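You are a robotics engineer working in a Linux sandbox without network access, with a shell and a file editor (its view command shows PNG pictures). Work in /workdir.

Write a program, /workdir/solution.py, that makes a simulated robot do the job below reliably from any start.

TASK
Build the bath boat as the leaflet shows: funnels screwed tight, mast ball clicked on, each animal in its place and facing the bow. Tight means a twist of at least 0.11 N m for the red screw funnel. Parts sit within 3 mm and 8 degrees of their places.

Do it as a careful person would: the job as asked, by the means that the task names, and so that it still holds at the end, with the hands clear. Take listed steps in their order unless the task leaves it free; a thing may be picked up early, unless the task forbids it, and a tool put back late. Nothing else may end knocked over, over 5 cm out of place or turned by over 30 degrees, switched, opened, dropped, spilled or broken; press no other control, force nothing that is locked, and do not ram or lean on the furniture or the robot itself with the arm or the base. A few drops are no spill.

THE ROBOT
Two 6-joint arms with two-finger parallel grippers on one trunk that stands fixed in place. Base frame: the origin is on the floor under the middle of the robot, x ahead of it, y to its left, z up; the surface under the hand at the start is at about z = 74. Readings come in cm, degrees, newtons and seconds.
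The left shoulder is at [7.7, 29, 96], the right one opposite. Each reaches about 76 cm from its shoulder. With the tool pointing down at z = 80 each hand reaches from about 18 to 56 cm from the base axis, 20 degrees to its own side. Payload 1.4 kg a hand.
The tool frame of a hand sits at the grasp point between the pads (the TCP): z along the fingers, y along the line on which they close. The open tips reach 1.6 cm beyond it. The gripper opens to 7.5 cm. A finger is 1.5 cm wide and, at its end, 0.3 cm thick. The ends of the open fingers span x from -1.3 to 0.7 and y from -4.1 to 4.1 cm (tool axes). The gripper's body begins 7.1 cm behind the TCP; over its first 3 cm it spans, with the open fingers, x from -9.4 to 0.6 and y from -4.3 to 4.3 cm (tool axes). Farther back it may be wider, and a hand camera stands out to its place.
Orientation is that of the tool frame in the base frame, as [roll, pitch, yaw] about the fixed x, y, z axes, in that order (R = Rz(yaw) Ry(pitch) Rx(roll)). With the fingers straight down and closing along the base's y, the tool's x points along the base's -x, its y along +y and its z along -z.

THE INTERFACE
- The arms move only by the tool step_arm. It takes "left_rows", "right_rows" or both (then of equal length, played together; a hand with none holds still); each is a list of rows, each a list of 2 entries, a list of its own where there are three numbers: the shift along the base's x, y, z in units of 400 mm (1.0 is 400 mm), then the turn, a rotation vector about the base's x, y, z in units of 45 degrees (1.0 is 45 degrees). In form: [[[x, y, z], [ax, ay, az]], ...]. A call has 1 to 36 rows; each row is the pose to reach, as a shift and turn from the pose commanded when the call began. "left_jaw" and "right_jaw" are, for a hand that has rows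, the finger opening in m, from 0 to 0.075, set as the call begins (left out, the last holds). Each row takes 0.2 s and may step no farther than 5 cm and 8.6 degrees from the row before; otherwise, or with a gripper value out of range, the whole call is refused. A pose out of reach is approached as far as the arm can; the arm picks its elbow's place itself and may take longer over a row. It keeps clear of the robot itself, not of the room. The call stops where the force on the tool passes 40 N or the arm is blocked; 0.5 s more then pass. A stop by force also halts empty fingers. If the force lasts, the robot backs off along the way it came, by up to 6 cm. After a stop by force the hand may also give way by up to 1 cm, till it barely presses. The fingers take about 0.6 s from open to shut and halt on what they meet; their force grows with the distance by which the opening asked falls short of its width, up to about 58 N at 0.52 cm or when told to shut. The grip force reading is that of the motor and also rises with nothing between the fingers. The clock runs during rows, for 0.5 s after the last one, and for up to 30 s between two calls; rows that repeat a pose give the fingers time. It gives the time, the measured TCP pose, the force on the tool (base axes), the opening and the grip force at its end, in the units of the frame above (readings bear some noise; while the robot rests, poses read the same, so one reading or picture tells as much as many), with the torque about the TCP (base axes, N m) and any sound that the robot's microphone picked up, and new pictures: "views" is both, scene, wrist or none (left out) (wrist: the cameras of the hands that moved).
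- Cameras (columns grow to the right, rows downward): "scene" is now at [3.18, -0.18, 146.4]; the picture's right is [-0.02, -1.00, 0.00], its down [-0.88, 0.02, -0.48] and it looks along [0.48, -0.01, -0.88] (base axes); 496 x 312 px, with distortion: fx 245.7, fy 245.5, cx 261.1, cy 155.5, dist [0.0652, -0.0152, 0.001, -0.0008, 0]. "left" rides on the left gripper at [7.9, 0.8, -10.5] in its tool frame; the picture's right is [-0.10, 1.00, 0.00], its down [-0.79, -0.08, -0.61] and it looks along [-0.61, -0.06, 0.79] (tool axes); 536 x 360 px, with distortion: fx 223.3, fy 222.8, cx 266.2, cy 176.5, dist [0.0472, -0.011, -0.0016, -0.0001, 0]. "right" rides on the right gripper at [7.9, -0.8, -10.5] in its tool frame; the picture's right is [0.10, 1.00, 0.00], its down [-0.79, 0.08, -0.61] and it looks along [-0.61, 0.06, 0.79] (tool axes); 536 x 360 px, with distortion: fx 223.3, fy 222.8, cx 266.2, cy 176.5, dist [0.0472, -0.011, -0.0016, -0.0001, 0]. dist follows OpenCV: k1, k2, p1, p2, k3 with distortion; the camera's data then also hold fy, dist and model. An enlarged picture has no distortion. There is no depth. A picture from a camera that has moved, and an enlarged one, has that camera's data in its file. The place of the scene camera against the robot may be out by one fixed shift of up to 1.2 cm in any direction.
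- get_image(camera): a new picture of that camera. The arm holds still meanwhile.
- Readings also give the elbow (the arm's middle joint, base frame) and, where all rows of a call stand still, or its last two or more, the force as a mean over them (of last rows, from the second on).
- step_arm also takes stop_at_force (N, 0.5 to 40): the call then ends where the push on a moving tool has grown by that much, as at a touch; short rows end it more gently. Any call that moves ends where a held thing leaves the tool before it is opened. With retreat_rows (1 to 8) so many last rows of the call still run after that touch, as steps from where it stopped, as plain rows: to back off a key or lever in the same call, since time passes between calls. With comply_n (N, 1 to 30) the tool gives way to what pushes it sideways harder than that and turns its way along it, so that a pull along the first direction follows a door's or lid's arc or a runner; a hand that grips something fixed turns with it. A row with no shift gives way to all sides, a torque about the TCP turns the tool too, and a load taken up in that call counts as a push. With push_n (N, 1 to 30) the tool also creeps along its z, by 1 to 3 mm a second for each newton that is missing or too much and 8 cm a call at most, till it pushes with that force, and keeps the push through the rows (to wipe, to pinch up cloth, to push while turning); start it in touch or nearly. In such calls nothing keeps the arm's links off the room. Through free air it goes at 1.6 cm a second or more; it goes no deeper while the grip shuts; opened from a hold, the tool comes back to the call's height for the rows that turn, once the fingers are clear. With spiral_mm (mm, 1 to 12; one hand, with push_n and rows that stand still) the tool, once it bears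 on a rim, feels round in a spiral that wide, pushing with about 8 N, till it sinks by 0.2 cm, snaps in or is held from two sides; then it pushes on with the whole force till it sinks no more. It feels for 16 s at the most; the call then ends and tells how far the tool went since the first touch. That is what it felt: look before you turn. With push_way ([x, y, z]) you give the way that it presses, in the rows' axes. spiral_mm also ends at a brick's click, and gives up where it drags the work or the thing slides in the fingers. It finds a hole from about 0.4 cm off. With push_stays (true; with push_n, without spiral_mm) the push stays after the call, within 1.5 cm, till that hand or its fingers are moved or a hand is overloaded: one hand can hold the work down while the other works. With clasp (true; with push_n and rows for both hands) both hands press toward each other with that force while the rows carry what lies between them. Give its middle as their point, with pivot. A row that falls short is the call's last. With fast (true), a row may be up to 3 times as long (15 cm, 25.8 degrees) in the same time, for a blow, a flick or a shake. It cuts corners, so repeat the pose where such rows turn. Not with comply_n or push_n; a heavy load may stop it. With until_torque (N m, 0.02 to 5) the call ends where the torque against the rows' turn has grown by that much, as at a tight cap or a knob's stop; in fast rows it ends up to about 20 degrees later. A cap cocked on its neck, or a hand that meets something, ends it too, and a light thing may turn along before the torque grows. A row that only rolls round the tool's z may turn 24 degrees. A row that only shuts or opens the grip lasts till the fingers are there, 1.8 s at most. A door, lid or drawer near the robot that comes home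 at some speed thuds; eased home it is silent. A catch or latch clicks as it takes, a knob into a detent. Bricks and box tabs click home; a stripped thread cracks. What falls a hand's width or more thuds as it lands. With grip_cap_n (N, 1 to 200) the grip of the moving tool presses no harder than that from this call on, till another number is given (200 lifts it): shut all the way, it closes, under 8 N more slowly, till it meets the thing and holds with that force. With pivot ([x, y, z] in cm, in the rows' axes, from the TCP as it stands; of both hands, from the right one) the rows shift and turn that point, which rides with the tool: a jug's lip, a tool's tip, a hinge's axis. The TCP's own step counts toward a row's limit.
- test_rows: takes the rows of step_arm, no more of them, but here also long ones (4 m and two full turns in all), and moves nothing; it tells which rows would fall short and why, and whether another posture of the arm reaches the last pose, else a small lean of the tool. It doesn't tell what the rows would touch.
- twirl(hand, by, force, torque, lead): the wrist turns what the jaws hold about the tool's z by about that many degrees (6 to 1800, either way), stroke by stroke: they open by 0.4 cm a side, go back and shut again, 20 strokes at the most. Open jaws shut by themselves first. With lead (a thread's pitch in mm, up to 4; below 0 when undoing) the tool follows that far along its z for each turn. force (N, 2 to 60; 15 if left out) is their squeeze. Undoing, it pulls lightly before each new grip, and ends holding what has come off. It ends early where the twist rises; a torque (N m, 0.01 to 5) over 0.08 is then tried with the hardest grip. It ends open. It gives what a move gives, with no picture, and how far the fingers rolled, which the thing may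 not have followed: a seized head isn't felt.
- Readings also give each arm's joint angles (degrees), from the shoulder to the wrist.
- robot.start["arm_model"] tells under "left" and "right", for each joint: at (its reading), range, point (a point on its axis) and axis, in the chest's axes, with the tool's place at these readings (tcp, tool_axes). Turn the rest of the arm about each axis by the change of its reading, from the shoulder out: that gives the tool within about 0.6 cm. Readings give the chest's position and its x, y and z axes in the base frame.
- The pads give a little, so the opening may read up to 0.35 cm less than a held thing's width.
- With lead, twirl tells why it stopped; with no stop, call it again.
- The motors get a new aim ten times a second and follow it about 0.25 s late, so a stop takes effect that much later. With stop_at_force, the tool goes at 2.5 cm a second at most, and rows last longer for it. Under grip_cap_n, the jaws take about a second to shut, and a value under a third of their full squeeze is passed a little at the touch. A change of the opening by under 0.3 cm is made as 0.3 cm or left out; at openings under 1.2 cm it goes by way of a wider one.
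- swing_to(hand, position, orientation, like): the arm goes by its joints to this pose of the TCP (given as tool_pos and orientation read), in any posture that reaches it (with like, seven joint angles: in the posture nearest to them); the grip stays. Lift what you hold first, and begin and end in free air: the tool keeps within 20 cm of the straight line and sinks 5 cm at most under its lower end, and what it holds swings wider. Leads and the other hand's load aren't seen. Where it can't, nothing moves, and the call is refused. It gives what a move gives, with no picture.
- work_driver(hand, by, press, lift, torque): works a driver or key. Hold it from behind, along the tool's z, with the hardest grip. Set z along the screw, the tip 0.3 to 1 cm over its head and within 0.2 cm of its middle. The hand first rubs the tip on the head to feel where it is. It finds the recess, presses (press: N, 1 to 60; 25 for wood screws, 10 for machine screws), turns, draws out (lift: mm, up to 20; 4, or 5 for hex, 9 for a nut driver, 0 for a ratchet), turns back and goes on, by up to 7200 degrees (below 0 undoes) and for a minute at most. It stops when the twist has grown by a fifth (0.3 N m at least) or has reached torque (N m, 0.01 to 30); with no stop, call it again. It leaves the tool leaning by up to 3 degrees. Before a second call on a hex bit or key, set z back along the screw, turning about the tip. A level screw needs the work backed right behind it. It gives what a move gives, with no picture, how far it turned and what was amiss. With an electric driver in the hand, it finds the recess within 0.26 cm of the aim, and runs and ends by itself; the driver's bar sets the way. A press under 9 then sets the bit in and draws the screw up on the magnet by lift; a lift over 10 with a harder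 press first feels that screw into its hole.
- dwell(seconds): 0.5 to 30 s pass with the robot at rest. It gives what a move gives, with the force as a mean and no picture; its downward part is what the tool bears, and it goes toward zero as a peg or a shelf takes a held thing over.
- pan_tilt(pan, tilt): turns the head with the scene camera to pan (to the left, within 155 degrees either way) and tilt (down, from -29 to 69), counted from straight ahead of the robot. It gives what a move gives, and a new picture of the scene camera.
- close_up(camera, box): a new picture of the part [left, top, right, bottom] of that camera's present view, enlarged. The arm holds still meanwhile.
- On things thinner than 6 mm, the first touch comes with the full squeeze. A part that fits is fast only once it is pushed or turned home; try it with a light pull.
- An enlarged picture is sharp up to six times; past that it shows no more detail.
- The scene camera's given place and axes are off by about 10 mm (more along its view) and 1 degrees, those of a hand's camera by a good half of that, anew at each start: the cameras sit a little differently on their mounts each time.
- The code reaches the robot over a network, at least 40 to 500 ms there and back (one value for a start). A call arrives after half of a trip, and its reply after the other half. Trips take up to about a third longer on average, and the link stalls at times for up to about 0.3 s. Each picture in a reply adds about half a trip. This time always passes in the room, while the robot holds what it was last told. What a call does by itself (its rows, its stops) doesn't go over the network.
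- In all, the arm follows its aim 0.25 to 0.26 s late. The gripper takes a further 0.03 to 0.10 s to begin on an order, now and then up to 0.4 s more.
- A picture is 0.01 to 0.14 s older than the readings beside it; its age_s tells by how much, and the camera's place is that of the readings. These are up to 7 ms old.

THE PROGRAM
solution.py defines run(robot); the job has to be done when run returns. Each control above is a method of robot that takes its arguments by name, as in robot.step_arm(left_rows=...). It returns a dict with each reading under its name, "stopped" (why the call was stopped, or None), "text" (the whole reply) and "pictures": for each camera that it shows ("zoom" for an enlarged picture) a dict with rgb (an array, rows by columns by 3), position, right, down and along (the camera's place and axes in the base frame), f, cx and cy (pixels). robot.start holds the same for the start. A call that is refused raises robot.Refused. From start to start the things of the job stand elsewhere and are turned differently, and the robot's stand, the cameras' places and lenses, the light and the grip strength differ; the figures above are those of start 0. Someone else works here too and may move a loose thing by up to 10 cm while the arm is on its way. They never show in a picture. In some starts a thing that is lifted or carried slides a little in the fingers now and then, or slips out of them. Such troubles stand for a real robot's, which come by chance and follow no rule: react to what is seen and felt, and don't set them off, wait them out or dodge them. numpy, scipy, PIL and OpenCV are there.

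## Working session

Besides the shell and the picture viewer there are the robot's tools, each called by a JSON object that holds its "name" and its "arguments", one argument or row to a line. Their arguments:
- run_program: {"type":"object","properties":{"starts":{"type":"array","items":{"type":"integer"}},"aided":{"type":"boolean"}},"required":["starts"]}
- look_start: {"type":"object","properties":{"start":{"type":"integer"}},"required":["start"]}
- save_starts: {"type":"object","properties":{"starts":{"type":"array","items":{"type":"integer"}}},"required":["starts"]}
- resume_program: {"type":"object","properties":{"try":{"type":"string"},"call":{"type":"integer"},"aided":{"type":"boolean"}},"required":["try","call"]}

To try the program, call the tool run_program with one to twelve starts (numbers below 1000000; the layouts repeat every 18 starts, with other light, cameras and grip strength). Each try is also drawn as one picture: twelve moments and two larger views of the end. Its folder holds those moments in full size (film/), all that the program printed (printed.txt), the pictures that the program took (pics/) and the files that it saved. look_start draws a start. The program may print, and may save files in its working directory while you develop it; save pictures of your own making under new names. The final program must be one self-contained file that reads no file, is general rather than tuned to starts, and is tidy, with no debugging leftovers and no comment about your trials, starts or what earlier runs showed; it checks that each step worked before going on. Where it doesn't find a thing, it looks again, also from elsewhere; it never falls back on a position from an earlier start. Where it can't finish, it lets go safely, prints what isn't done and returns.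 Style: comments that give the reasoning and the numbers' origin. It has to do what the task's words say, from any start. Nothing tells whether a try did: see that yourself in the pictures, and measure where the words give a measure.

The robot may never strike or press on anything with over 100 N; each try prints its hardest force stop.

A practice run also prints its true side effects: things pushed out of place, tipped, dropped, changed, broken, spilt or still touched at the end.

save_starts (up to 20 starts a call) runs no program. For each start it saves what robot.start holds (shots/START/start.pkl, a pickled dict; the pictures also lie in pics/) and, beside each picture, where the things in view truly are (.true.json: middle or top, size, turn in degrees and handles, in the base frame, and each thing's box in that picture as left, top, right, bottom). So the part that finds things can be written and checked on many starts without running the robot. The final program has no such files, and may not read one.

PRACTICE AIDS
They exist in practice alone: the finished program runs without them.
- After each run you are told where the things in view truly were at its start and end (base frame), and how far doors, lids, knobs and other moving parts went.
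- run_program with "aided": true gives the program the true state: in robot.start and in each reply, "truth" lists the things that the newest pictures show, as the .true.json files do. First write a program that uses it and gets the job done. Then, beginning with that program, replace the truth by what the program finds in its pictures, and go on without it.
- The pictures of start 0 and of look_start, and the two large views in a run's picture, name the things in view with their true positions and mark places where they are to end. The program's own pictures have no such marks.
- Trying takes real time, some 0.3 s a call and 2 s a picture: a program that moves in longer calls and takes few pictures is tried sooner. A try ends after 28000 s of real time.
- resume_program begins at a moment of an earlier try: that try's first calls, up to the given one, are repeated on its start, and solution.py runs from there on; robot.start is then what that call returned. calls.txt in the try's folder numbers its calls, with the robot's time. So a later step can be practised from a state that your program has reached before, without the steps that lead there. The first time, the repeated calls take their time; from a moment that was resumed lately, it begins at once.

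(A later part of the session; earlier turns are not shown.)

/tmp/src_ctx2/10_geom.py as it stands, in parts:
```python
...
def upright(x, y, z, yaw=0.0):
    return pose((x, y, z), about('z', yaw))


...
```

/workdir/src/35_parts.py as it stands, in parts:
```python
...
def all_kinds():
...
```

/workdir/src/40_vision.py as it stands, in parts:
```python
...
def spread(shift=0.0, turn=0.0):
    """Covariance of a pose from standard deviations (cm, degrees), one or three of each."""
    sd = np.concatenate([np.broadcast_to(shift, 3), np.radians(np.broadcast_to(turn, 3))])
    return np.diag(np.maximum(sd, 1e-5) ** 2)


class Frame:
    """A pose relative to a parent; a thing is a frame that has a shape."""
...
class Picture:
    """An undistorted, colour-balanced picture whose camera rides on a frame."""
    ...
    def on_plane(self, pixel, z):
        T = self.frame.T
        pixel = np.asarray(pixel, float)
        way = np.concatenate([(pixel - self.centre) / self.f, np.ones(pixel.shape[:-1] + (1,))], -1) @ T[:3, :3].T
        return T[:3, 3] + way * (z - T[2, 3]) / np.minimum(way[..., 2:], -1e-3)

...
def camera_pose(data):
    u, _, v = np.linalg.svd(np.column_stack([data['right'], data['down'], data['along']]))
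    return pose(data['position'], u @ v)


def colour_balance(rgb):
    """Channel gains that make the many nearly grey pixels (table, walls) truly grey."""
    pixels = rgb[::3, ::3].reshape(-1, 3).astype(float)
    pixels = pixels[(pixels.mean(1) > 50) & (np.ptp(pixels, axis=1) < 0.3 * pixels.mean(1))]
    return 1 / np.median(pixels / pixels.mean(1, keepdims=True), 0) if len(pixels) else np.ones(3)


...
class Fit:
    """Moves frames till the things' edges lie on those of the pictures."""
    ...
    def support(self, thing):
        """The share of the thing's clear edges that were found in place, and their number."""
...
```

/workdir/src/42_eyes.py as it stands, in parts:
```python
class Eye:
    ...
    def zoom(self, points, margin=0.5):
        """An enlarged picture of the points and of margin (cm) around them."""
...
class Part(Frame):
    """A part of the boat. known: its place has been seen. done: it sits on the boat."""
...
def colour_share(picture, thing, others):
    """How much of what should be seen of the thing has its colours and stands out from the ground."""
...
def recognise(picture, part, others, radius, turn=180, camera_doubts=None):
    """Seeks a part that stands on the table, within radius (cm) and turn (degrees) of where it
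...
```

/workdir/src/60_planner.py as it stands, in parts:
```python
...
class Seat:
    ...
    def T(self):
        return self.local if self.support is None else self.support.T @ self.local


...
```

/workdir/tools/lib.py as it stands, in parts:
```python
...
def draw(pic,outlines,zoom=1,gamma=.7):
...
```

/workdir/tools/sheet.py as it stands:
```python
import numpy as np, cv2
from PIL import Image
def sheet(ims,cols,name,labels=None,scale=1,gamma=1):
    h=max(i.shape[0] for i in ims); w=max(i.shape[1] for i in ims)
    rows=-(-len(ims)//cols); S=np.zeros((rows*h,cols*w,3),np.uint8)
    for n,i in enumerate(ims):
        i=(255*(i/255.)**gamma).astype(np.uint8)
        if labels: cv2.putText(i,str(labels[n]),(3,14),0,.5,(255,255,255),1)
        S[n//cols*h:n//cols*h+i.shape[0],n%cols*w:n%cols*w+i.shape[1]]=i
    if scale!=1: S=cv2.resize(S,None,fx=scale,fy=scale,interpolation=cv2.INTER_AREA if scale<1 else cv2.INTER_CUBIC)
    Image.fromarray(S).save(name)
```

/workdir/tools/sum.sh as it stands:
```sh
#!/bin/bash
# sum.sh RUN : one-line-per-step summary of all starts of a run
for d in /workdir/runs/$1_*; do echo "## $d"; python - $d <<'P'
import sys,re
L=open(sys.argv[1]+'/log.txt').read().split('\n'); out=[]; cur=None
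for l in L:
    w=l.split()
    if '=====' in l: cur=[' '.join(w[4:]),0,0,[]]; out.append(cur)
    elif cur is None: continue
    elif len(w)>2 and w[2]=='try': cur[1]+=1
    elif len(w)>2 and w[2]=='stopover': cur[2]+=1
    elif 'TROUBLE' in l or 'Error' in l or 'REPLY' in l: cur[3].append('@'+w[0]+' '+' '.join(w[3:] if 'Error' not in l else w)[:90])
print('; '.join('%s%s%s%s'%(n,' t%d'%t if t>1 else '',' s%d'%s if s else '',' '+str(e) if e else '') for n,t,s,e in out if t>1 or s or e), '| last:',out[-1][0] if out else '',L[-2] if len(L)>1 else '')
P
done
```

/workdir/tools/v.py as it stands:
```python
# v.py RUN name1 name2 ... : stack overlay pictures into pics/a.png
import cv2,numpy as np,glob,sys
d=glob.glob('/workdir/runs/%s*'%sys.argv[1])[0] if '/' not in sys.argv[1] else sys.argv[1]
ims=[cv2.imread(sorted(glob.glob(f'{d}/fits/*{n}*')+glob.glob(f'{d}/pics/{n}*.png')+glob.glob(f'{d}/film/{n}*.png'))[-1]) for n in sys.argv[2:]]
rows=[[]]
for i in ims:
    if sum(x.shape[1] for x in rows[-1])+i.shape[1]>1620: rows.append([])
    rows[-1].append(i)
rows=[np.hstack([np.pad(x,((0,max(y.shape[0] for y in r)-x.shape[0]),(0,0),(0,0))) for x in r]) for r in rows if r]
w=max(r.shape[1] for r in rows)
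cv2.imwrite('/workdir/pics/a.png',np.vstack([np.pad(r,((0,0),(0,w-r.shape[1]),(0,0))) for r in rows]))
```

```bash
cd /workdir; sed -i "s/elif 'TROUBLE' in l or/elif 'TROUBLE' in l or 'FAILED' in l and 0 or/" tools/sum.sh; tools/sum.sh 024 | sed "s/the left arm stopped short/L stop/g; s/the right arm stopped short/R stop/g; s/isn't/not/g" | cut -c1-2600
```

```text
## /workdir/runs/024_start18
wheel s1; ballast t13; ball t4 ['@509 heard: snap']; giraffe body t4 ["@551 the giraffe body not seated", "@583 the giraffe body not seated", "@615 the giraffe body not seated", "@647 the giraffe body not seated"]; lion body ["@676 the lion body not where it was put", "@682 the lion body not to be seen", "@686 the lion body not to be seen", "@690 the lion body not to be seen"]; fox body ["@719 the fox body not where it was put", "@725 the fox body not to be seen", "@729 the fox body not to be seen", "@733 the fox body not to be seen"] | last: fox head  739 1149 end, real 1041 s
## /workdir/runs/024_start19
ballast t2; buoy t4 s1 ["@416 the buoy not seated"]; pennant s1; ball ['@527 heard: snap']; giraffe body t2 s1 ['@542 something has been moved', "@575 the giraffe body not seated", '@597 right hand out of reach, approached as far as the arm can: row 2 (row 2: joint 4 at its en', '@597 R stop (out of reach)', "@637 the giraffe body not seated"]; lion body s1 ["@691 the lion body not where it was put", "@698 the lion body not to be seen", "@702 the lion body not to be seen", "@706 the lion body not to be seen"]; fox body s1 ['@729 right hand out of reach, approached as far as the arm can: row 3 (row 3: joint 4 at its en', '@729 R stop (out of reach)', "@777 the fox body not where it was put", "@783 the fox body not to be seen", "@787 the fox body not to be seen"] | last: fox head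  793 1103 end, real 1048 s
## /workdir/runs/024_start21
hull ["@106 the deck not where it was"]; wheel t3 ['@162 something has been moved']; ballast s1; buoy ["@417 the buoy not where it was", "@428 the buoy not where it was", "@439 the buoy not where it was", "@450 the buoy not where it was"]; ball ['@508 heard: snap']; giraffe body t6 ["@568 the giraffe body not seated", "@600 the giraffe body not seated", "@632 the giraffe body not seated", "@668 the giraffe body not seated"]; lion body t2 ["@696 the lion body not seated", "@727 the lion body not where it was put", "@733 the lion body not to be seen", "@737 the lion body not to be seen"]; fox body t9 ["@782 the fox body not seated", "@825 the fox body not where it was put", "@831 the fox body not to be seen", "@835 the fox body not to be seen"] | last: fox head  841 1287 end, real 1157 s
## /workdir/runs/024_start23
ballast t3; cabin ["@252 the cabin not to be seen", '@270 the cabin is out of reach', '@272 the cabin is out of reach', '@274 the cabin is out of reach']; roof ["@303 the roof not where it was put", "@309 the roof not to be seen", "@313 the roof not to be seen", "@317 the roof not to be seen"]; pennant s1; ball ['@488 heard: snap']; giraffe body t5 s1 ["@551 the giraffe body not seated", "@583 the giraffe body not seated", "@615 the giraffe body not seated", "@651 the giraffe body not seated"]; lion body ["@681 the lion body not where it was put", "@688 the lion body not to be seen", "@692 the lion body not to be seen", "@696 the lion body not to be seen"]; fox body ["@725 the fox body not where it was put", "@731 the fox body not to be seen", "@735 the fox body not to be seen", "@739 the fox body not to be seen"] | last: fox head  745 1173 end, real 1058 s
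## /workdir/runs/024_start24
hull s1 ['@115 the hull is out of reach']; ballast t3; buoy ["@394 the buoy not where it was", "@405 the buoy not where it was", "@416 the buoy not where it was", "@427 the buoy not where it was"]; ball t2 ['@487 heard: snap']; giraffe body t2 ["@528 the giraffe body not seated"]; lion body t4 ["@589 the lion body not seated", "@620 the lion body not seated", "@651 the lion body not seated", "@682 the lion body not seated"]; fox body s1 ["@687 the fox body not where it was", "@698 the fox body not where it was", "@754 the fox body not where it was put", "@760 the fox body not to be seen"]; giraffe head t2 ["@789 the giraffe head not seated"] | last: fox head  822 1132 end, real 1049 s
## /workdir/runs/024_start26
hull ["@103 the deck not where it was"]; wheel s1; ballast t7; ball t11 ['@541 heard: snap']; giraffe body t4 s1 ["@588 the giraffe body not seated", "@619 the giraffe body not seated", "@650 the giraffe body not seated", "@703 the giraffe body not seated"]; lion body ["@731 the lion body not where it was put", "@737 the lion body not to be seen", "@741 the lion body not to be seen", "@745 the lion body not to be seen"]; fox body ["@782 the fox body not where it was put", "@788 the fox body not to be seen", "@792 the fox body not to be seen", "@796 the fox body not to be seen"] | last: fox head  802 1100 end, real 1106 s
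## /workdir/runs/024_start28
ballast s1; pennant s1; ball t2 ['@500 heard: snap']; giraffe body t2 ["@542 the giraffe body not seated", "@574 the giraffe body not where it was put", "@580 the giraffe body not to be seen", "@584 the giraffe body not to be seen"]; lion body t2 ["@613 the lion body not seated"]; fox body s1 ["@706 the fox body not where it was put", "@712 the fox body not to be seen", "@716 the fox body not to be seen", "@720 the fox body not to be seen"]; lion head t12 ["@795 the lion head not where it was put", "@801 the lion head not to be seen", "@805 the lion head not to be seen", "@809 the lion head not to be seen"] | last: fox head  811 1224 end, real 1189 s
## /workdir/runs/024_start32
ballast t2; mast t2; ball ['@469 heard: snap']; giraffe body ["@503 the giraffe body doesn't keep still", "@534 the giraffe body not where it was put", "@540 the giraffe body not to be seen", "@544 the giraffe body not to be seen"]; lion body t3 ["@585 the lion body not where it was put", "@591 the lion body not to be seen", "@595 the lion body not to be seen", "@599 the lion body not to be seen"]; fox body t4 ["@617 the fox body doesn't keep still", "@659 the fox body not where it was put", "@665 the fox body not to be seen", "@669 the fox body not to be seen"] | last: fox head  675 1073 end, real 955 s
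```

```bash
cd /workdir; grep -v "stroke\|slid\| load " runs/024_start18/log.txt | cut -c1-180 | sed -n '/===== 12/,/===== 15/p' | head -70
```

```text
 440  717 ===== 12 pennant
 446  732 refind pennant 0.92 [-0.31 -0.01 -0.  ] [0. 0. 0.]
 450  742 grip pennant right 1.08 tilt 10.00 miss [-0.05  0.07  0.03] width 1.50 1.41 [-5. 54. 61. 58.  2.  0.]
 458  752 measure pennant [-0.09  0.06  5.15] 0.75 0.92 ['0.50', '0.67', '0.85', '0.96'] drift [ 0.07  0.02 -0.05] [ 0.3 -0.  -0.1]
 462  757 measure pennant [0.12 0.1  5.06] 0.27 0.06 ['0.46', '0.70', '0.86', '0.92'] drift [ 0.08  0.02 -0.08] [ 0.4 -0.  -0.1]
 466  761 measure pennant [ 0.   -0.03  4.99] 0.32 0.09 ['0.47', '0.70', '0.87', '0.83'] drift [ 0.11  0.02 -0.09] [ 0.4 -0.1 -0.1]
 467  765 try pennant 0 [-0.04 -0.08  3.73] 0.27 -0.16 entry 4.32 aside [0. 0.] [0. 0.]
 468  768 down pennant [ 0.04 -0.03 -0.  ] 0.24 -0.16
 473  772 locate pennant [-0.01 -0.03  8.44] y-0.0 l0.2 0.56 hull 0.51 [33.76 -2.61 74.  ] y-90.3 l0.0
 473  772 confirm pennant [-0.01 -0.03  0.06] 0.21 -0.04 0.56
 473  772 CHECKPOINT 13 call 473
 473  772 ===== 13 ball
 480  786 refind ball 0.77 [-0.24  0.14  0.  ] [ 0.  0. -0.]
 484  795 grip ball left 1.56 tilt 12.00 miss [-0.03  0.06 -0.01] width 2.15 2.07 [-18.  53.  69.  70.   1.   8.]
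 492  807 measure ball [-0.21 -0.01  2.15] 0.85 0.00 ['0.63', '0.70', '0.76', '0.84'] drift [-0.08  0.01 -0.08] [ 0.   0.1 -0. ]
 496  811 measure ball [ 0.03 -0.02  1.93] 0.28 0.00 ['0.63', '0.50', '0.79', '0.83'] drift [-0.08  0.03 -0.08] [ 0.1  0.1 -0.1]
 497  815 try ball 0 [0.07 0.12 0.34] 0.61 0.00 entry 1.20 aside [0. 0.] [0. 0.]
 498  817 try ball 1 [ 0.29 -0.49  1.18] 1.37 0.00 entry 1.20 aside [-0.04 -0.06] [-0.  0.]
 501  817 measure ball [ 0.38 -0.6   1.2 ] 6.59 0.00 ['0.41', '0.00', '0.82', '0.84'] drift [-0.01  0.02 -0.03] [-0.  -0.  -0.1]
 502  821 try ball 2 [-0.19  0.05  0.71] 0.36 0.00 entry 1.20 aside [-0.19  0.09] [ 0. -0.]
 503  824 try ball 3 [-0.03  0.02  0.66] 0.17 0.00 entry 1.20 aside [-0.09  0.06] [0.02 0.02]
 505  826 press 4 [-1.2  2.5  1.3] [-0.2   0.23  0.15] 1.19 0.00 [ 0.1  0.6 -0.2  0.5  0.9  0.1]
 506  828 press 8 [-1.8  1.8  5.6] [-0.23  0.24  0.04] 1.46 0.00 [ 0.2  0.6 -0.1  0.4  1.2  0.1]
 507  829 press 12 [ 0.6 -1.9  9.9] [-0.33  0.25 -0.11] 1.50 0.00 [0.  0.7 0.1 0.3 1.1 0.1]
 508  831 press 16 [ 1.  -0.4 14.1] [-0.32  0.41 -0.24] 1.87 0.00 [0.  0.9 0.1 0.6 1.2 0.1]
 509  832   REPLY heard: snap
 509  832 press 20 [ 0.4 -0.7 16.1] [-0.23  0.44 -0.4 ] 2.01 0.00 [0.2 1.  0.3 0.4 1.3 0.1]
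 510  834 press 24 [-1.7  2.3 19.9] [-0.25  0.29 -0.49] 1.89 0.00 [0.2 1.2 0.1 0.2 1.3 0.2]
 511  835 press 28 [ 0.  -0.3 23.5] [-0.36  0.28 -0.72] 2.03 0.00 [ 0.1  1.3  0.4 -0.1  1.4  0.1]
 512  836 press 32 [ 1.4 -3.2 27.6] [-0.45  0.3  -0.92] 2.29 0.00 [-0.   1.6  0.3 -0.   1.4  0.2]
 516  838 measure ball [-0.28 -0.09  0.11] 1.92 0.00 ['0.60', '0.00', '0.87', '0.84'] drift [-0.03 -0.05 -0.1 ] [-0.2 -0.  -0.1]
 521  844 locate ball [ 0.01 -0.01 11.56] y167.2 l2.1 0.78 hull 0.85 [33.77 -2.57 74.  ] y-90.1 l0.0
 521  844 confirm ball [ 0.01 -0.01  0.06] 2.14 0.00 0.78
 521  844 CHECKPOINT 14 call 521
 521  844 ===== 14 giraffe body
 528  863 refind giraffe body 0.91 [-0.17  0.02  0.  ] [0.  0.  2.2]
 532  873 grip giraffe body right 1.49 tilt 0.01 miss [ 0.04 -0.05  0.07] width 2.80 2.64 [  8.  61.  47.  76.   1. -16.]
 540  885 measure giraffe body [ 0.24 -0.03  1.55] 0.90 -0.51 ['0.59', '0.87', '0.49'] drift [ 0.11 -0.07 -0.03] [-0.  -0.2 -0.2]
 544  889 measure giraffe body [ 0.   -0.04  1.56] 0.20 0.20 ['0.59', '0.88', '0.55'] drift [ 0.12 -0.11 -0.  ] [-0.1 -0.3 -0.2]
 545  893 try giraffe body 0 [-0.03 -0.03  0.36] 0.30 -0.02 entry 0.90 aside [0. 0.] [0. 0.]
 546  894 down giraffe body [-0.05  0.02  0.05] 0.30 -0.02
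 551  899 locate giraffe body [ 9.41 -0.38  0.5 ] y0.2 l4.1 0.54 hull 0.36 [33.75 -2.6  74.  ] y-90.3 l0.0
 551  899 confirm giraffe body [-0.29 -0.38 -0.02] 4.10 0.25 0.54
 551  899 TROUBLE the giraffe body isn't seated
 560  912 locate giraffe body [ 9.67 -0.37  0.49] y1.7 l3.7 0.49 hull 0.59 [33.76 -2.59 74.  ] y-90.3 l0.0
 560  912 refind giraffe body 0.49 [ 0.25  0.02 -0.01] [-0.3 -2.3  1.4]
 564  922 grip giraffe body right 2.37 tilt 15.77 miss [-0.04 -0.03  0.03] width 0.85 0.68 [25. 43. 63. 93. -6. 17.]
 572  930 measure giraffe body [-0.24  0.64  1.86] 5.39 0.65 ['0.70', '0.89', '0.48'] drift [ 0.23  0.02 -0.14] [ 0.1 -0.9 -0.2]
 576  934 measure giraffe body [-0.01  0.03  1.58] 0.36 -0.07 ['0.51', '0.95', '0.47'] drift [ 0.22  0.03 -0.12] [ 0.1 -1.  -0.1]
 577  939 try giraffe body 0 [0.03 0.04 0.21] 0.11 0.10 entry 0.90 aside [0. 0.] [0. 0.]
 578  940 down giraffe body [ 0.03  0.   -0.08] 0.04 0.13
 583  944 locate giraffe body [ 9.86 -0.28  0.44] y90.9 l3.3 0.51 hull 0.56 [33.75 -2.61 74.  ] y-90.4 l0.0
 583  944 confirm giraffe body [ 0.16 -0.28 -0.08] 3.33 0.90 0.51
 583  944 TROUBLE the giraffe body isn't seated
 592  955 locate giraffe body [ 9.85 -0.31  0.42] y91.5 l3.7 0.55 hull 0.58 [33.74 -2.61 74.  ] y-90.3 l0.0
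 592  955 refind giraffe body 0.55 [-0.01 -0.03 -0.02] [-0.4  0.1  0.6]
 596  965 grip giraffe body right 2.61 tilt 15.51 miss [-0.01  0.06 -0.06] width 0.85 0.68 [26. 43. 63. 93. -5. 17.]
 604  974 measure giraffe body [-0.2   0.29  1.97] 2.74 0.18 ['0.61', '0.94', '0.51'] drift [ 0.21  0.01 -0.15] [ 0.2 -1.  -0.2]
 608  978 measure giraffe body [-0.02  0.03  1.62] 0.12 -0.19 ['0.52', '0.95', '0.59'] drift [ 0.25 -0.05 -0.13] [ 0.2 -1.1 -0.1]
 609  982 try giraffe body 0 [0.05 0.08 0.22] 0.14 0.01 entry 0.90 aside [0. 0.] [0. 0.]
 610  984 down giraffe body [ 0.05  0.02 -0.05] 0.12 -0.02
 615  988 locate giraffe body [ 9.75 -0.3   0.5 ] y91.6 l3.4 0.47 hull 0.57 [33.74 -2.61 74.  ] y-90.5 l0.0
 615  988 confirm giraffe body [ 0.05 -0.3  -0.02] 3.41 1.63 0.47
 615  988 TROUBLE the giraffe body isn't seated
 624  999 locate giraffe body [ 9.87 -0.31  0.5 ] y92.4 l4.1 0.51 hull 0.70 [33.75 -2.59 74.  ] y-90.4 l0.0
 624  999 refind giraffe body 0.51 [ 0.12 -0.01 -0.  ] [-0.3 -1.4  0.8]
 628 1009 grip giraffe body right 2.65 tilt 15.59 miss [0.02 0.01 0.01] width 0.85 0.68 [26. 43. 62. 94. -4. 17.]
 636 1022 measure giraffe body [ 0.29 -0.42  1.96] 1.32 0.60 ['0.58', '0.96', '0.49'] drift [ 0.02 -0.18 -0.15] [-0.1 -0.6 -0.2]
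 640 1026 measure giraffe body [-0.07  0.04  1.64] 0.43 0.15 ['0.47', '0.95', '0.50'] drift [ 0.01 -0.15 -0.12] [-0.1 -0.5 -0.2]
 641 1030 try giraffe body 0 [-0.   -0.05  0.36] 0.25 -0.10 entry 0.90 aside [0. 0.] [0. 0.]
```

```bash
cd /workdir; python tools/v.py runs/024_start18 0551_locate 0676_locate 0719_locate
```

```text
(no output)
```

View /workdir/pics/a.png

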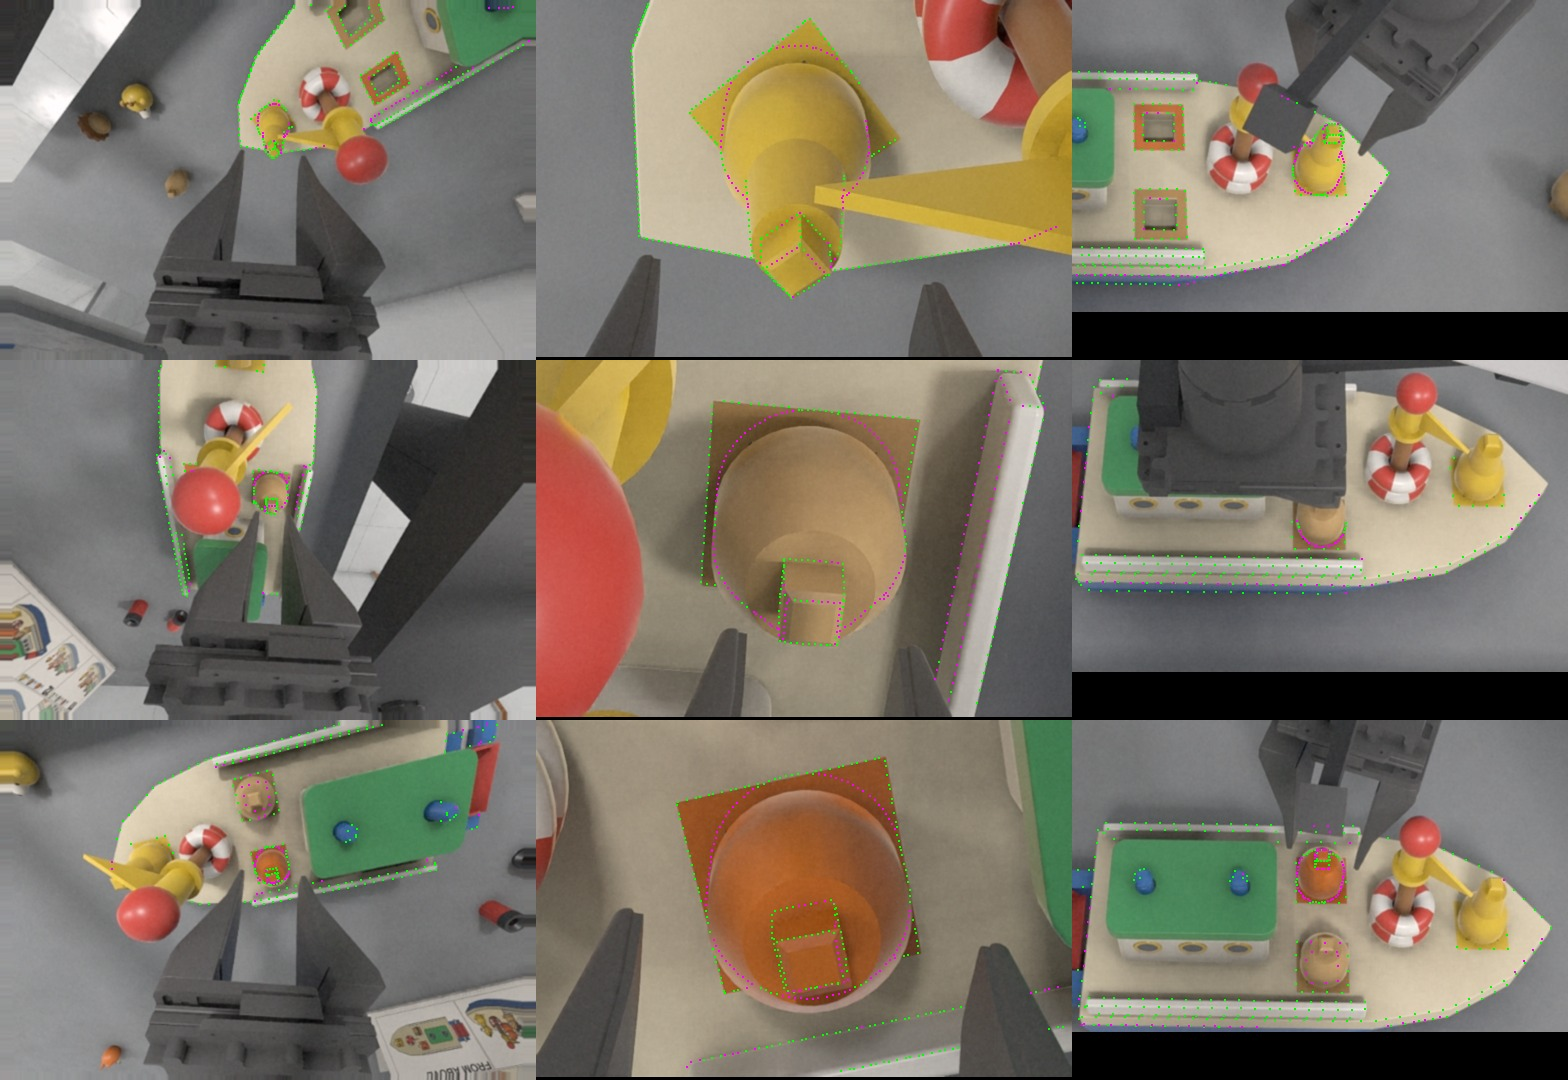

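```bash
cd /workdir; f(){ grep -v "stroke\|slid" runs/024_start$1/log.txt | cut -c1-170 | sed -n "/===== $2 /,/===== $3 /p"; }; f 18 3 4 | grep -v " load " | head -40; echo; f 21 1 2 | head -8; f 26 1 2 | head -6; f 24 1 2 | head -24; echo; f 21 11 12 | head -8;  f 24 10 12 | grep -v "load\|measure" | head -20
```

```text
 189  322 ===== 3 ballast
 194  332 refind ballast 0.80 [-0.21  0.07  0.  ] [-0.   0.   0.9]
 198  340 grip ballast left 3.70 tilt 12.00 miss [-0.   -0.04 -0.01] width 2.20 2.18 [-7. 58. 59. 68. -8. 64.]
 206  352 measure ballast [ 0.09 -0.18  1.  ] 0.93 0.66 ['0.73', '0.96'] drift [-0.   -0.14 -0.13] [-0.4 -0.1  0. ]
 210  356 measure ballast [-0.09 -0.1   1.25] 0.71 -0.00 ['0.76', '0.93'] drift [-0.02 -0.09 -0.19] [-0.3 -0.2 -0.1]
 211  360 try ballast 0 [-0.08 -0.08  0.86] 0.45 0.01 entry 0.80 aside [0. 0.] [0. 0.]
 214  360 measure ballast [-0.09 -0.11  0.83] 0.73 0.30 ['0.77', '0.86'] drift [-0.05 -0.02 -0.13] [-0.2 -0.1 -0.1]
 215  363 try ballast 1 [0.15 0.13 0.85] 0.17 -0.17 entry 0.80 aside [0.05 0.06] [-0.  0.]
 218  363 measure ballast [0.14 0.13 0.81] 0.21 0.47 ['0.79', '0.91'] drift [-0.05 -0.05 -0.16] [-0.3 -0.2 -0. ]
 219  367 try ballast 2 [-0.28 -0.29  0.77] 1.09 -0.23 entry 0.80 aside [-0.03 -0.02] [ 0. -0.]
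 222  367 measure ballast [-0.4  -0.3   0.81] 1.16 -0.32 ['0.80', '0.89'] drift [-0.06  0.05 -0.14] [-0.3  0.  -0.1]
 223  371 try ballast 3 [0.33 0.21 0.82] 0.44 0.15 entry 0.80 aside [0.12 0.13] [0.02 0.02]
 226  371 measure ballast [0.51 0.26 0.83] 0.48 0.27 ['0.74', '0.90'] drift [-0.01 -0.09 -0.11] [-0.4 -0.2 -0.1]
 227  375 try ballast 4 [-0.07 -0.15  0.82] 0.64 -0.24 entry 0.80 aside [-0.03  0.  ] [-0.04 -0.01]
 230  375 measure ballast [-0.08 -0.12  0.8 ] 1.00 0.18 ['0.82', '0.92'] drift [-0.08  0.01 -0.13] [-0.2 -0.1 -0. ]
 231  378 try ballast 5 [-0.07 -0.15  0.78] 0.71 -0.04 entry 0.80 aside [-0.01  0.06] [ 0.04 -0.03]
 234  378 measure ballast [-0.02 -0.11  0.8 ] 0.71 -0.07 ['0.83', '0.92'] drift [-0.05 -0.04 -0.12] [-0.3 -0.2 -0.1]
 235  382 try ballast 6 [0.11 0.11 0.81] 0.07 -0.03 entry 0.80 aside [0.03 0.11] [-0.02  0.06]
 238  382 measure ballast [0.11 0.14 0.8 ] 0.28 0.18 ['0.79', '0.92'] drift [-0.01 -0.04 -0.12] [-0.3 -0.2 -0. ]
 239  386 try ballast 7 [-0.13 -0.07  0.81] 0.56 -0.28 entry 0.80 aside [-0.04  0.06] [-0.03 -0.06]
 242  386 measure ballast [-0.41 -0.14  0.8 ] 0.81 -0.47 ['0.80', '0.87'] drift [-0.06  0.19 -0.13] [-0.   0.1 -0.1]
 243  390 try ballast 8 [0.27 0.11 0.8 ] 0.32 -0.30 entry 0.80 aside [0.11 0.11] [0.07 0.03]
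 246  390 measure ballast [0.33 0.18 0.81] 0.63 0.04 ['0.79', '0.84'] drift [-0.    0.16 -0.11] [-0.3  0.1 -0. ]
 247  394 try ballast 9 [-0.22 -0.15  0.81] 0.63 -0.00 entry 0.80 aside [-0.04  0.02] [-0.07  0.03]
 250  394 measure ballast [-0.17 -0.2   0.81] 0.50 -0.17 ['0.80', '0.87'] drift [-0.04  0.12 -0.1 ] [-0.4  0.2 -0.1]
 251  397 try ballast 10 [ 0.2  -0.01  0.78] 0.38 -0.27 entry 0.80 aside [0.02 0.15] [ 0.04 -0.08]
 254  397 measure ballast [0.43 0.03 0.79] 0.77 -0.16 ['0.80', '0.91'] drift [-0.   -0.05 -0.1 ] [-0.7  0.2 -0.2]
 255  401 try ballast 11 [-0.01 -0.04  0.85] 0.52 -0.37 entry 0.80 aside [-0.13  0.09] [0.03 0.09]
 258  401 measure ballast [-0.07 -0.13  0.82] 0.58 -0.52 ['0.81', '0.91'] drift [-0.08  0.02 -0.12] [-0.4  0.1 -0.2]
 259  405 try ballast 12 [-0.11 -0.01  0.3 ] 0.67 0.13 entry 0.80 aside [-0.08  0.21] [-0.08 -0.05]
 260  406 down ballast [-0.11  0.07  0.01] 0.67 0.13
 265  410 locate ballast [1.4  0.02 0.51] y-1.5 l0.5 0.87 hull 0.83 [33.75 -2.55 74.  ] y-90.1 l0.0
 265  410 confirm ballast [-0.1   0.02  0.11] 0.48 -1.53 0.87
 265  410 CHECKPOINT 4 call 265
 265  410 ===== 4 deck

 102  142 ===== 1 hull
 106  154 refind deck 0.16 [ 1.96  3.09 -0.  ] [-0.  -0.  -0.6]
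 106  154 TROUBLE the deck isn't where it was
 112  163 survey  MISSING []
 112  163 survey  MISSING []
 116  176 refind deck 0.83 [ 0.03  0.02 -0.  ] [-0.  0. -0.]
 120  185 grip deck right 0.08 tilt 0.00 miss [-0.08 -0.03 -0.06] width 0.45 0.43 [ 47.  61.  47.  74.  -1. -52.]
 123  187 load deck 0.82
  99  128 ===== 1 hull
 103  136 refind deck 0.03 [1.58 2.17 0.  ] [ 0.  -0.  -0.6]
 103  136 TROUBLE the deck isn't where it was
 108  143 survey  MISSING ['roof']
 109  143 survey  MISSING []
 113  153 refind deck 0.79 [0.04 0.11 0.  ] [-0.  -0.  -0.2]
  99  125 ===== 1 hull
 103  135 refind deck 0.82 [-0.04  0.06  0.  ] [-0.  -0.  -0.1]
 107  143 grip deck right 0.06 tilt 0.01 miss [ 0.02 -0.05  0.06] width 0.45 0.43 [ 53.  47.  73.  60.  -2. -42.]
 110  145 load deck 0.84
 115  162 refind hull 0.85 [ 0.07 -0.05  0.  ] [-0.  -0.   0.2]
 115  162 TROUBLE the hull is out of reach
 122  175 refind hull 0.79 [ 0.02  0.04 -0.  ] [-0.   0.   0.2]
 126  184 grip hull left 4.56 tilt 62.01 miss [ 0.03  0.13 -0.04] width 1.00 0.90 [-27.  70.  36.  14.  12.   6.]
 129  186 load hull 0.77
 129  186 stopover hull [48.2  0.  74. ] y-15.0 l0.0 inf 0.35
 133  195 load hull 0.47
 140  204 confirm hull [ 0.73 -0.36  0.  ] 0.02 1.48 0.87
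 144  213 refind hull 0.71 [-0.15 -0.26 -0.  ] [ 0.   0.  -0.5]
 148  222 grip hull left 0.19 tilt 0.01 miss [ 0.05  0.04 -0.06] width 1.00 0.90 [-32.  57.  40.  84.   1. -78.]
 151  224 load hull 0.93
 155  231 load hull 0.94
 162  240 confirm hull [-0.04  0.27  0.  ] 0.00 0.26 0.90
 165  244 load deck 0.83
 169  253 load deck 0.84
 176  260 confirm deck [-0.    0.12  0.  ] 0.02 0.01 0.86
 176  260 CHECKPOINT 2 call 176
 176  260 ===== 2 wheel

 411  664 ===== 11 buoy
 417  677 refind buoy 0.12 [ 0.73 -0.49  0.  ] [-0. -0. -0.]
 417  677 TROUBLE the buoy isn't where it was
 421  685 survey  MISSING ['buoy']
 422  685 survey buoy 0.69 MISSING []
 428  696 refind buoy 0.17 [ 0.5 -0.5  0. ] [-0.  0. -0.]
 428  696 TROUBLE the buoy isn't where it was
 432  703 survey  MISSING ['buoy']
 359  518 ===== 10 buoy
 364  526 refind buoy 0.70 [-0.16 -0.15  0.  ] [-0. -0.  0.]
 368  533 grip buoy right 1.88 tilt 12.00 miss [ 0.02 -0.02 -0.02] width 3.75 3.35 [ 5. 57. 61. 74. -3.  2.]
 381  549 try buoy 0 [-0.07 -0.02 10.63] 0.35 0.00 entry 11.26 aside [0. 0.] [0. 0.]
 382  555 down buoy [0.12 0.23 0.16] 0.46 0.00
 387  558 locate buoy [0.03 0.05 1.59] y90.5 l1.5 0.83 hull 0.60 [34.47 -4.72 74.  ] y-89.6 l0.0
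 387  558 confirm buoy [0.03 0.05 0.15] 1.49 0.00 0.83
 387  558 CHECKPOINT 11 call 387
 387  558 ===== 11 buoy
 394  572 refind buoy 0.20 [ 0.83 -0.6   0.  ] [-0. -0.  0.]
 394  572 TROUBLE the buoy isn't where it was
 398  579 survey  MISSING ['buoy']
 399  579 survey buoy 0.67 MISSING []
 405  588 refind buoy 0.20 [ 0.63 -0.49  0.  ] [-0. -0.  0.]
 405  588 TROUBLE the buoy isn't where it was
 409  595 survey  MISSING ['buoy']
 410  595 survey buoy 0.70 MISSING []
 416  604 refind buoy 0.23 [ 0.73 -0.58  0.  ] [-0. -0. -0.]
 416  604 TROUBLE the buoy isn't where it was
 420  611 survey  MISSING ['buoy']
```

```bash
cd /workdir; ls runs/024_start24/pics | grep png | sed -n '1,400p' | awk -F_ '$1>440 && $1<480' | tr '\n' ' '; grep -n "close_up\|get_image" runs/024_start24/calls.txt | awk '$1+0>385 && $1+0<400'; grep -v "stroke" runs/024_start23/log.txt | cut -c1-170 | sed -n "1,3p;/===== 5 /,/===== 6 /p"
```

```text
443_zoom.png 444_zoom.png 445_zoom.png 446_zoom.png 447_zoom.png 452_zoom.png 455_zoom.png 456_zoom.png 457_zoom.png 458_zoom.png 459_zoom.png 463_zoom.png 466_zoom.png 467_zoom.png 468_zoom.png 469_zoom.png 470_zoom.png 475_zoom.png 476_zoom.png 477_zoom.png 386:386 558.6 s close_up
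387:387 558.7 s close_up
388:388 559.2 s close_up
389:389 559.3 s close_up
394:394 572.5 s close_up
397:397 578.9 s close_up
398:398 579.0 s close_up
399:399 579.1 s close_up
   0    0 ===== 0 setup
   7    9 survey hull 0.44; deck 0.44 MISSING ['wheel', 'ballast', 'cabin', 'roof', 'funnel', 'mast', 'buoy', 'pennant', 'ball', 'fox body', 'fox head', 'lion body', 'lio
  38    9 survey wheel 0.62; cabin 0.16; roof 0.47; buoy 0.55; fox head 0.62; lion head 0.54; giraffe head 0.66; buoy 0.44 MISSING ['cabin']
 250  412 ===== 5 cabin
 252  412 TROUBLE the cabin isn't to be seen
 256  421 survey  MISSING ['cabin']
 268  421 survey  MISSING []
 270  421 TROUBLE the cabin is out of reach
 272  421 TROUBLE the cabin is out of reach
 274  421 TROUBLE the cabin is out of reach
 274  421 FAILED cabin the cabin is out of reach
 274  421 CHECKPOINT 6 call 274
 274  421 ===== 6 roof
```

```bash
cd /workdir; ls runs/024_start23/pics | grep png | head -12 | tr '\n' ' '; python - <<'E'
import cv2,numpy as np,glob
a=[cv2.imread(f) for f in ['runs/024_start24/pics/452_zoom.png','runs/024_start24/pics/457_zoom.png']]
fs=sorted(glob.glob('runs/024_start23/pics/*zoom.png'))[:2]
a+=[cv2.imread(f) for f in fs]
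a=[np.pad(x,((0,360-x.shape[0]),(0,536-x.shape[1]),(0,0))) for x in a]
cv2.imwrite('pics/a.png',np.vstack([np.hstack(a[:2]),np.hstack(a[2:])]))
E
```

```text
000_left.png 000_right.png 000_scene.png 004_scene.png 005_zoom.png 006_zoom.png 007_zoom.png 008_zoom.png 009_zoom.png 010_zoom.png 011_zoom.png 012_zoom.png 
```

View /workdir/pics/a.png

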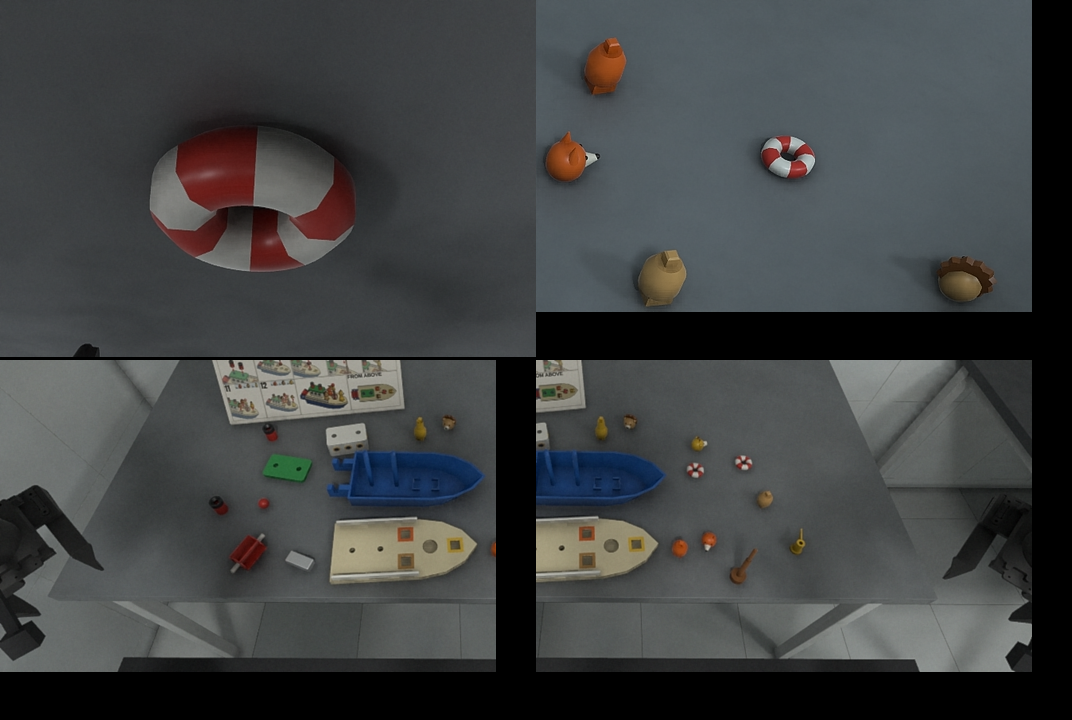

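```bash
cd /workdir; df -h . | tail -1; cat runs/024_start24/pics/452_zoom.json | head -c 900; cat > tools/t17.py <<'E'
from lib import *
import lib
lib.trace=lambda *a:0
def load(f):
    d=json.load(open(f+'.json')); d['rgb']=cv2.imread(f+'.png')[...,::-1]; return d
d=load('runs/024_start24/pics/452_zoom'); print(d.keys())
bal=colour_balance(cv2.imread('runs/024_start24/pics/000_right.png')[...,::-1])
pic=Picture(d,Frame(camera_pose(d)),bal)
K=all_kinds(); p=Part('buoy',K['buoy']); at=pic.on_plane((252,195),74.6); p.local=upright(at[0],at[1],74); print(at,pic.frame.T[:3,3])
print(recognise(pic,p,[],1.8), p.local[:3,3], colour_share(pic,p,[]))
print(pic.rgb[150,300],pic.rgb[150,220],pic.rgb[50,50],pic.rgb[250,200])
fit=Fit({p:spread(1,.01)},[([pic],[p],[])],(.3,.2,.1)); print(fit.support(p),p.local[:3,3])
cv2.imwrite('pics/a.png',draw(pic,fit.outlines,2)[...,::-1])
E
python tools/t17.py
```

```text
/dev/vda        252G  3.7G   78G   5% /
{"position": [55.07, -37.67, 82.76], "right": [0.1338, 0.9883, -0.0731], "down": [0.2536, 0.0372, 0.9666], "along": [0.958, -0.1478, -0.2457], "f": 826.0, "cx": 284.9, "cy": 432.7, "age_s": 0.037}dict_keys(['position', 'right', 'down', 'along', 'f', 'cx', 'cy', 'age_s', 'rgb'])
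[ 68.85 -40.77  74.6 ] [ 55.07 -37.67  82.76]
0.3557476957352377 [ 69.56 -40.95  74.  ] 0.753610372543335
[52.59 50.73 48.44] [78.54 19.91 16.83] [59.78 60.79 61.19] [99.43 36.44 33.54]
(np.float64(0.7098635886673662), np.float64(190.60000000000002)) [ 68.35 -40.65  74.53]
```

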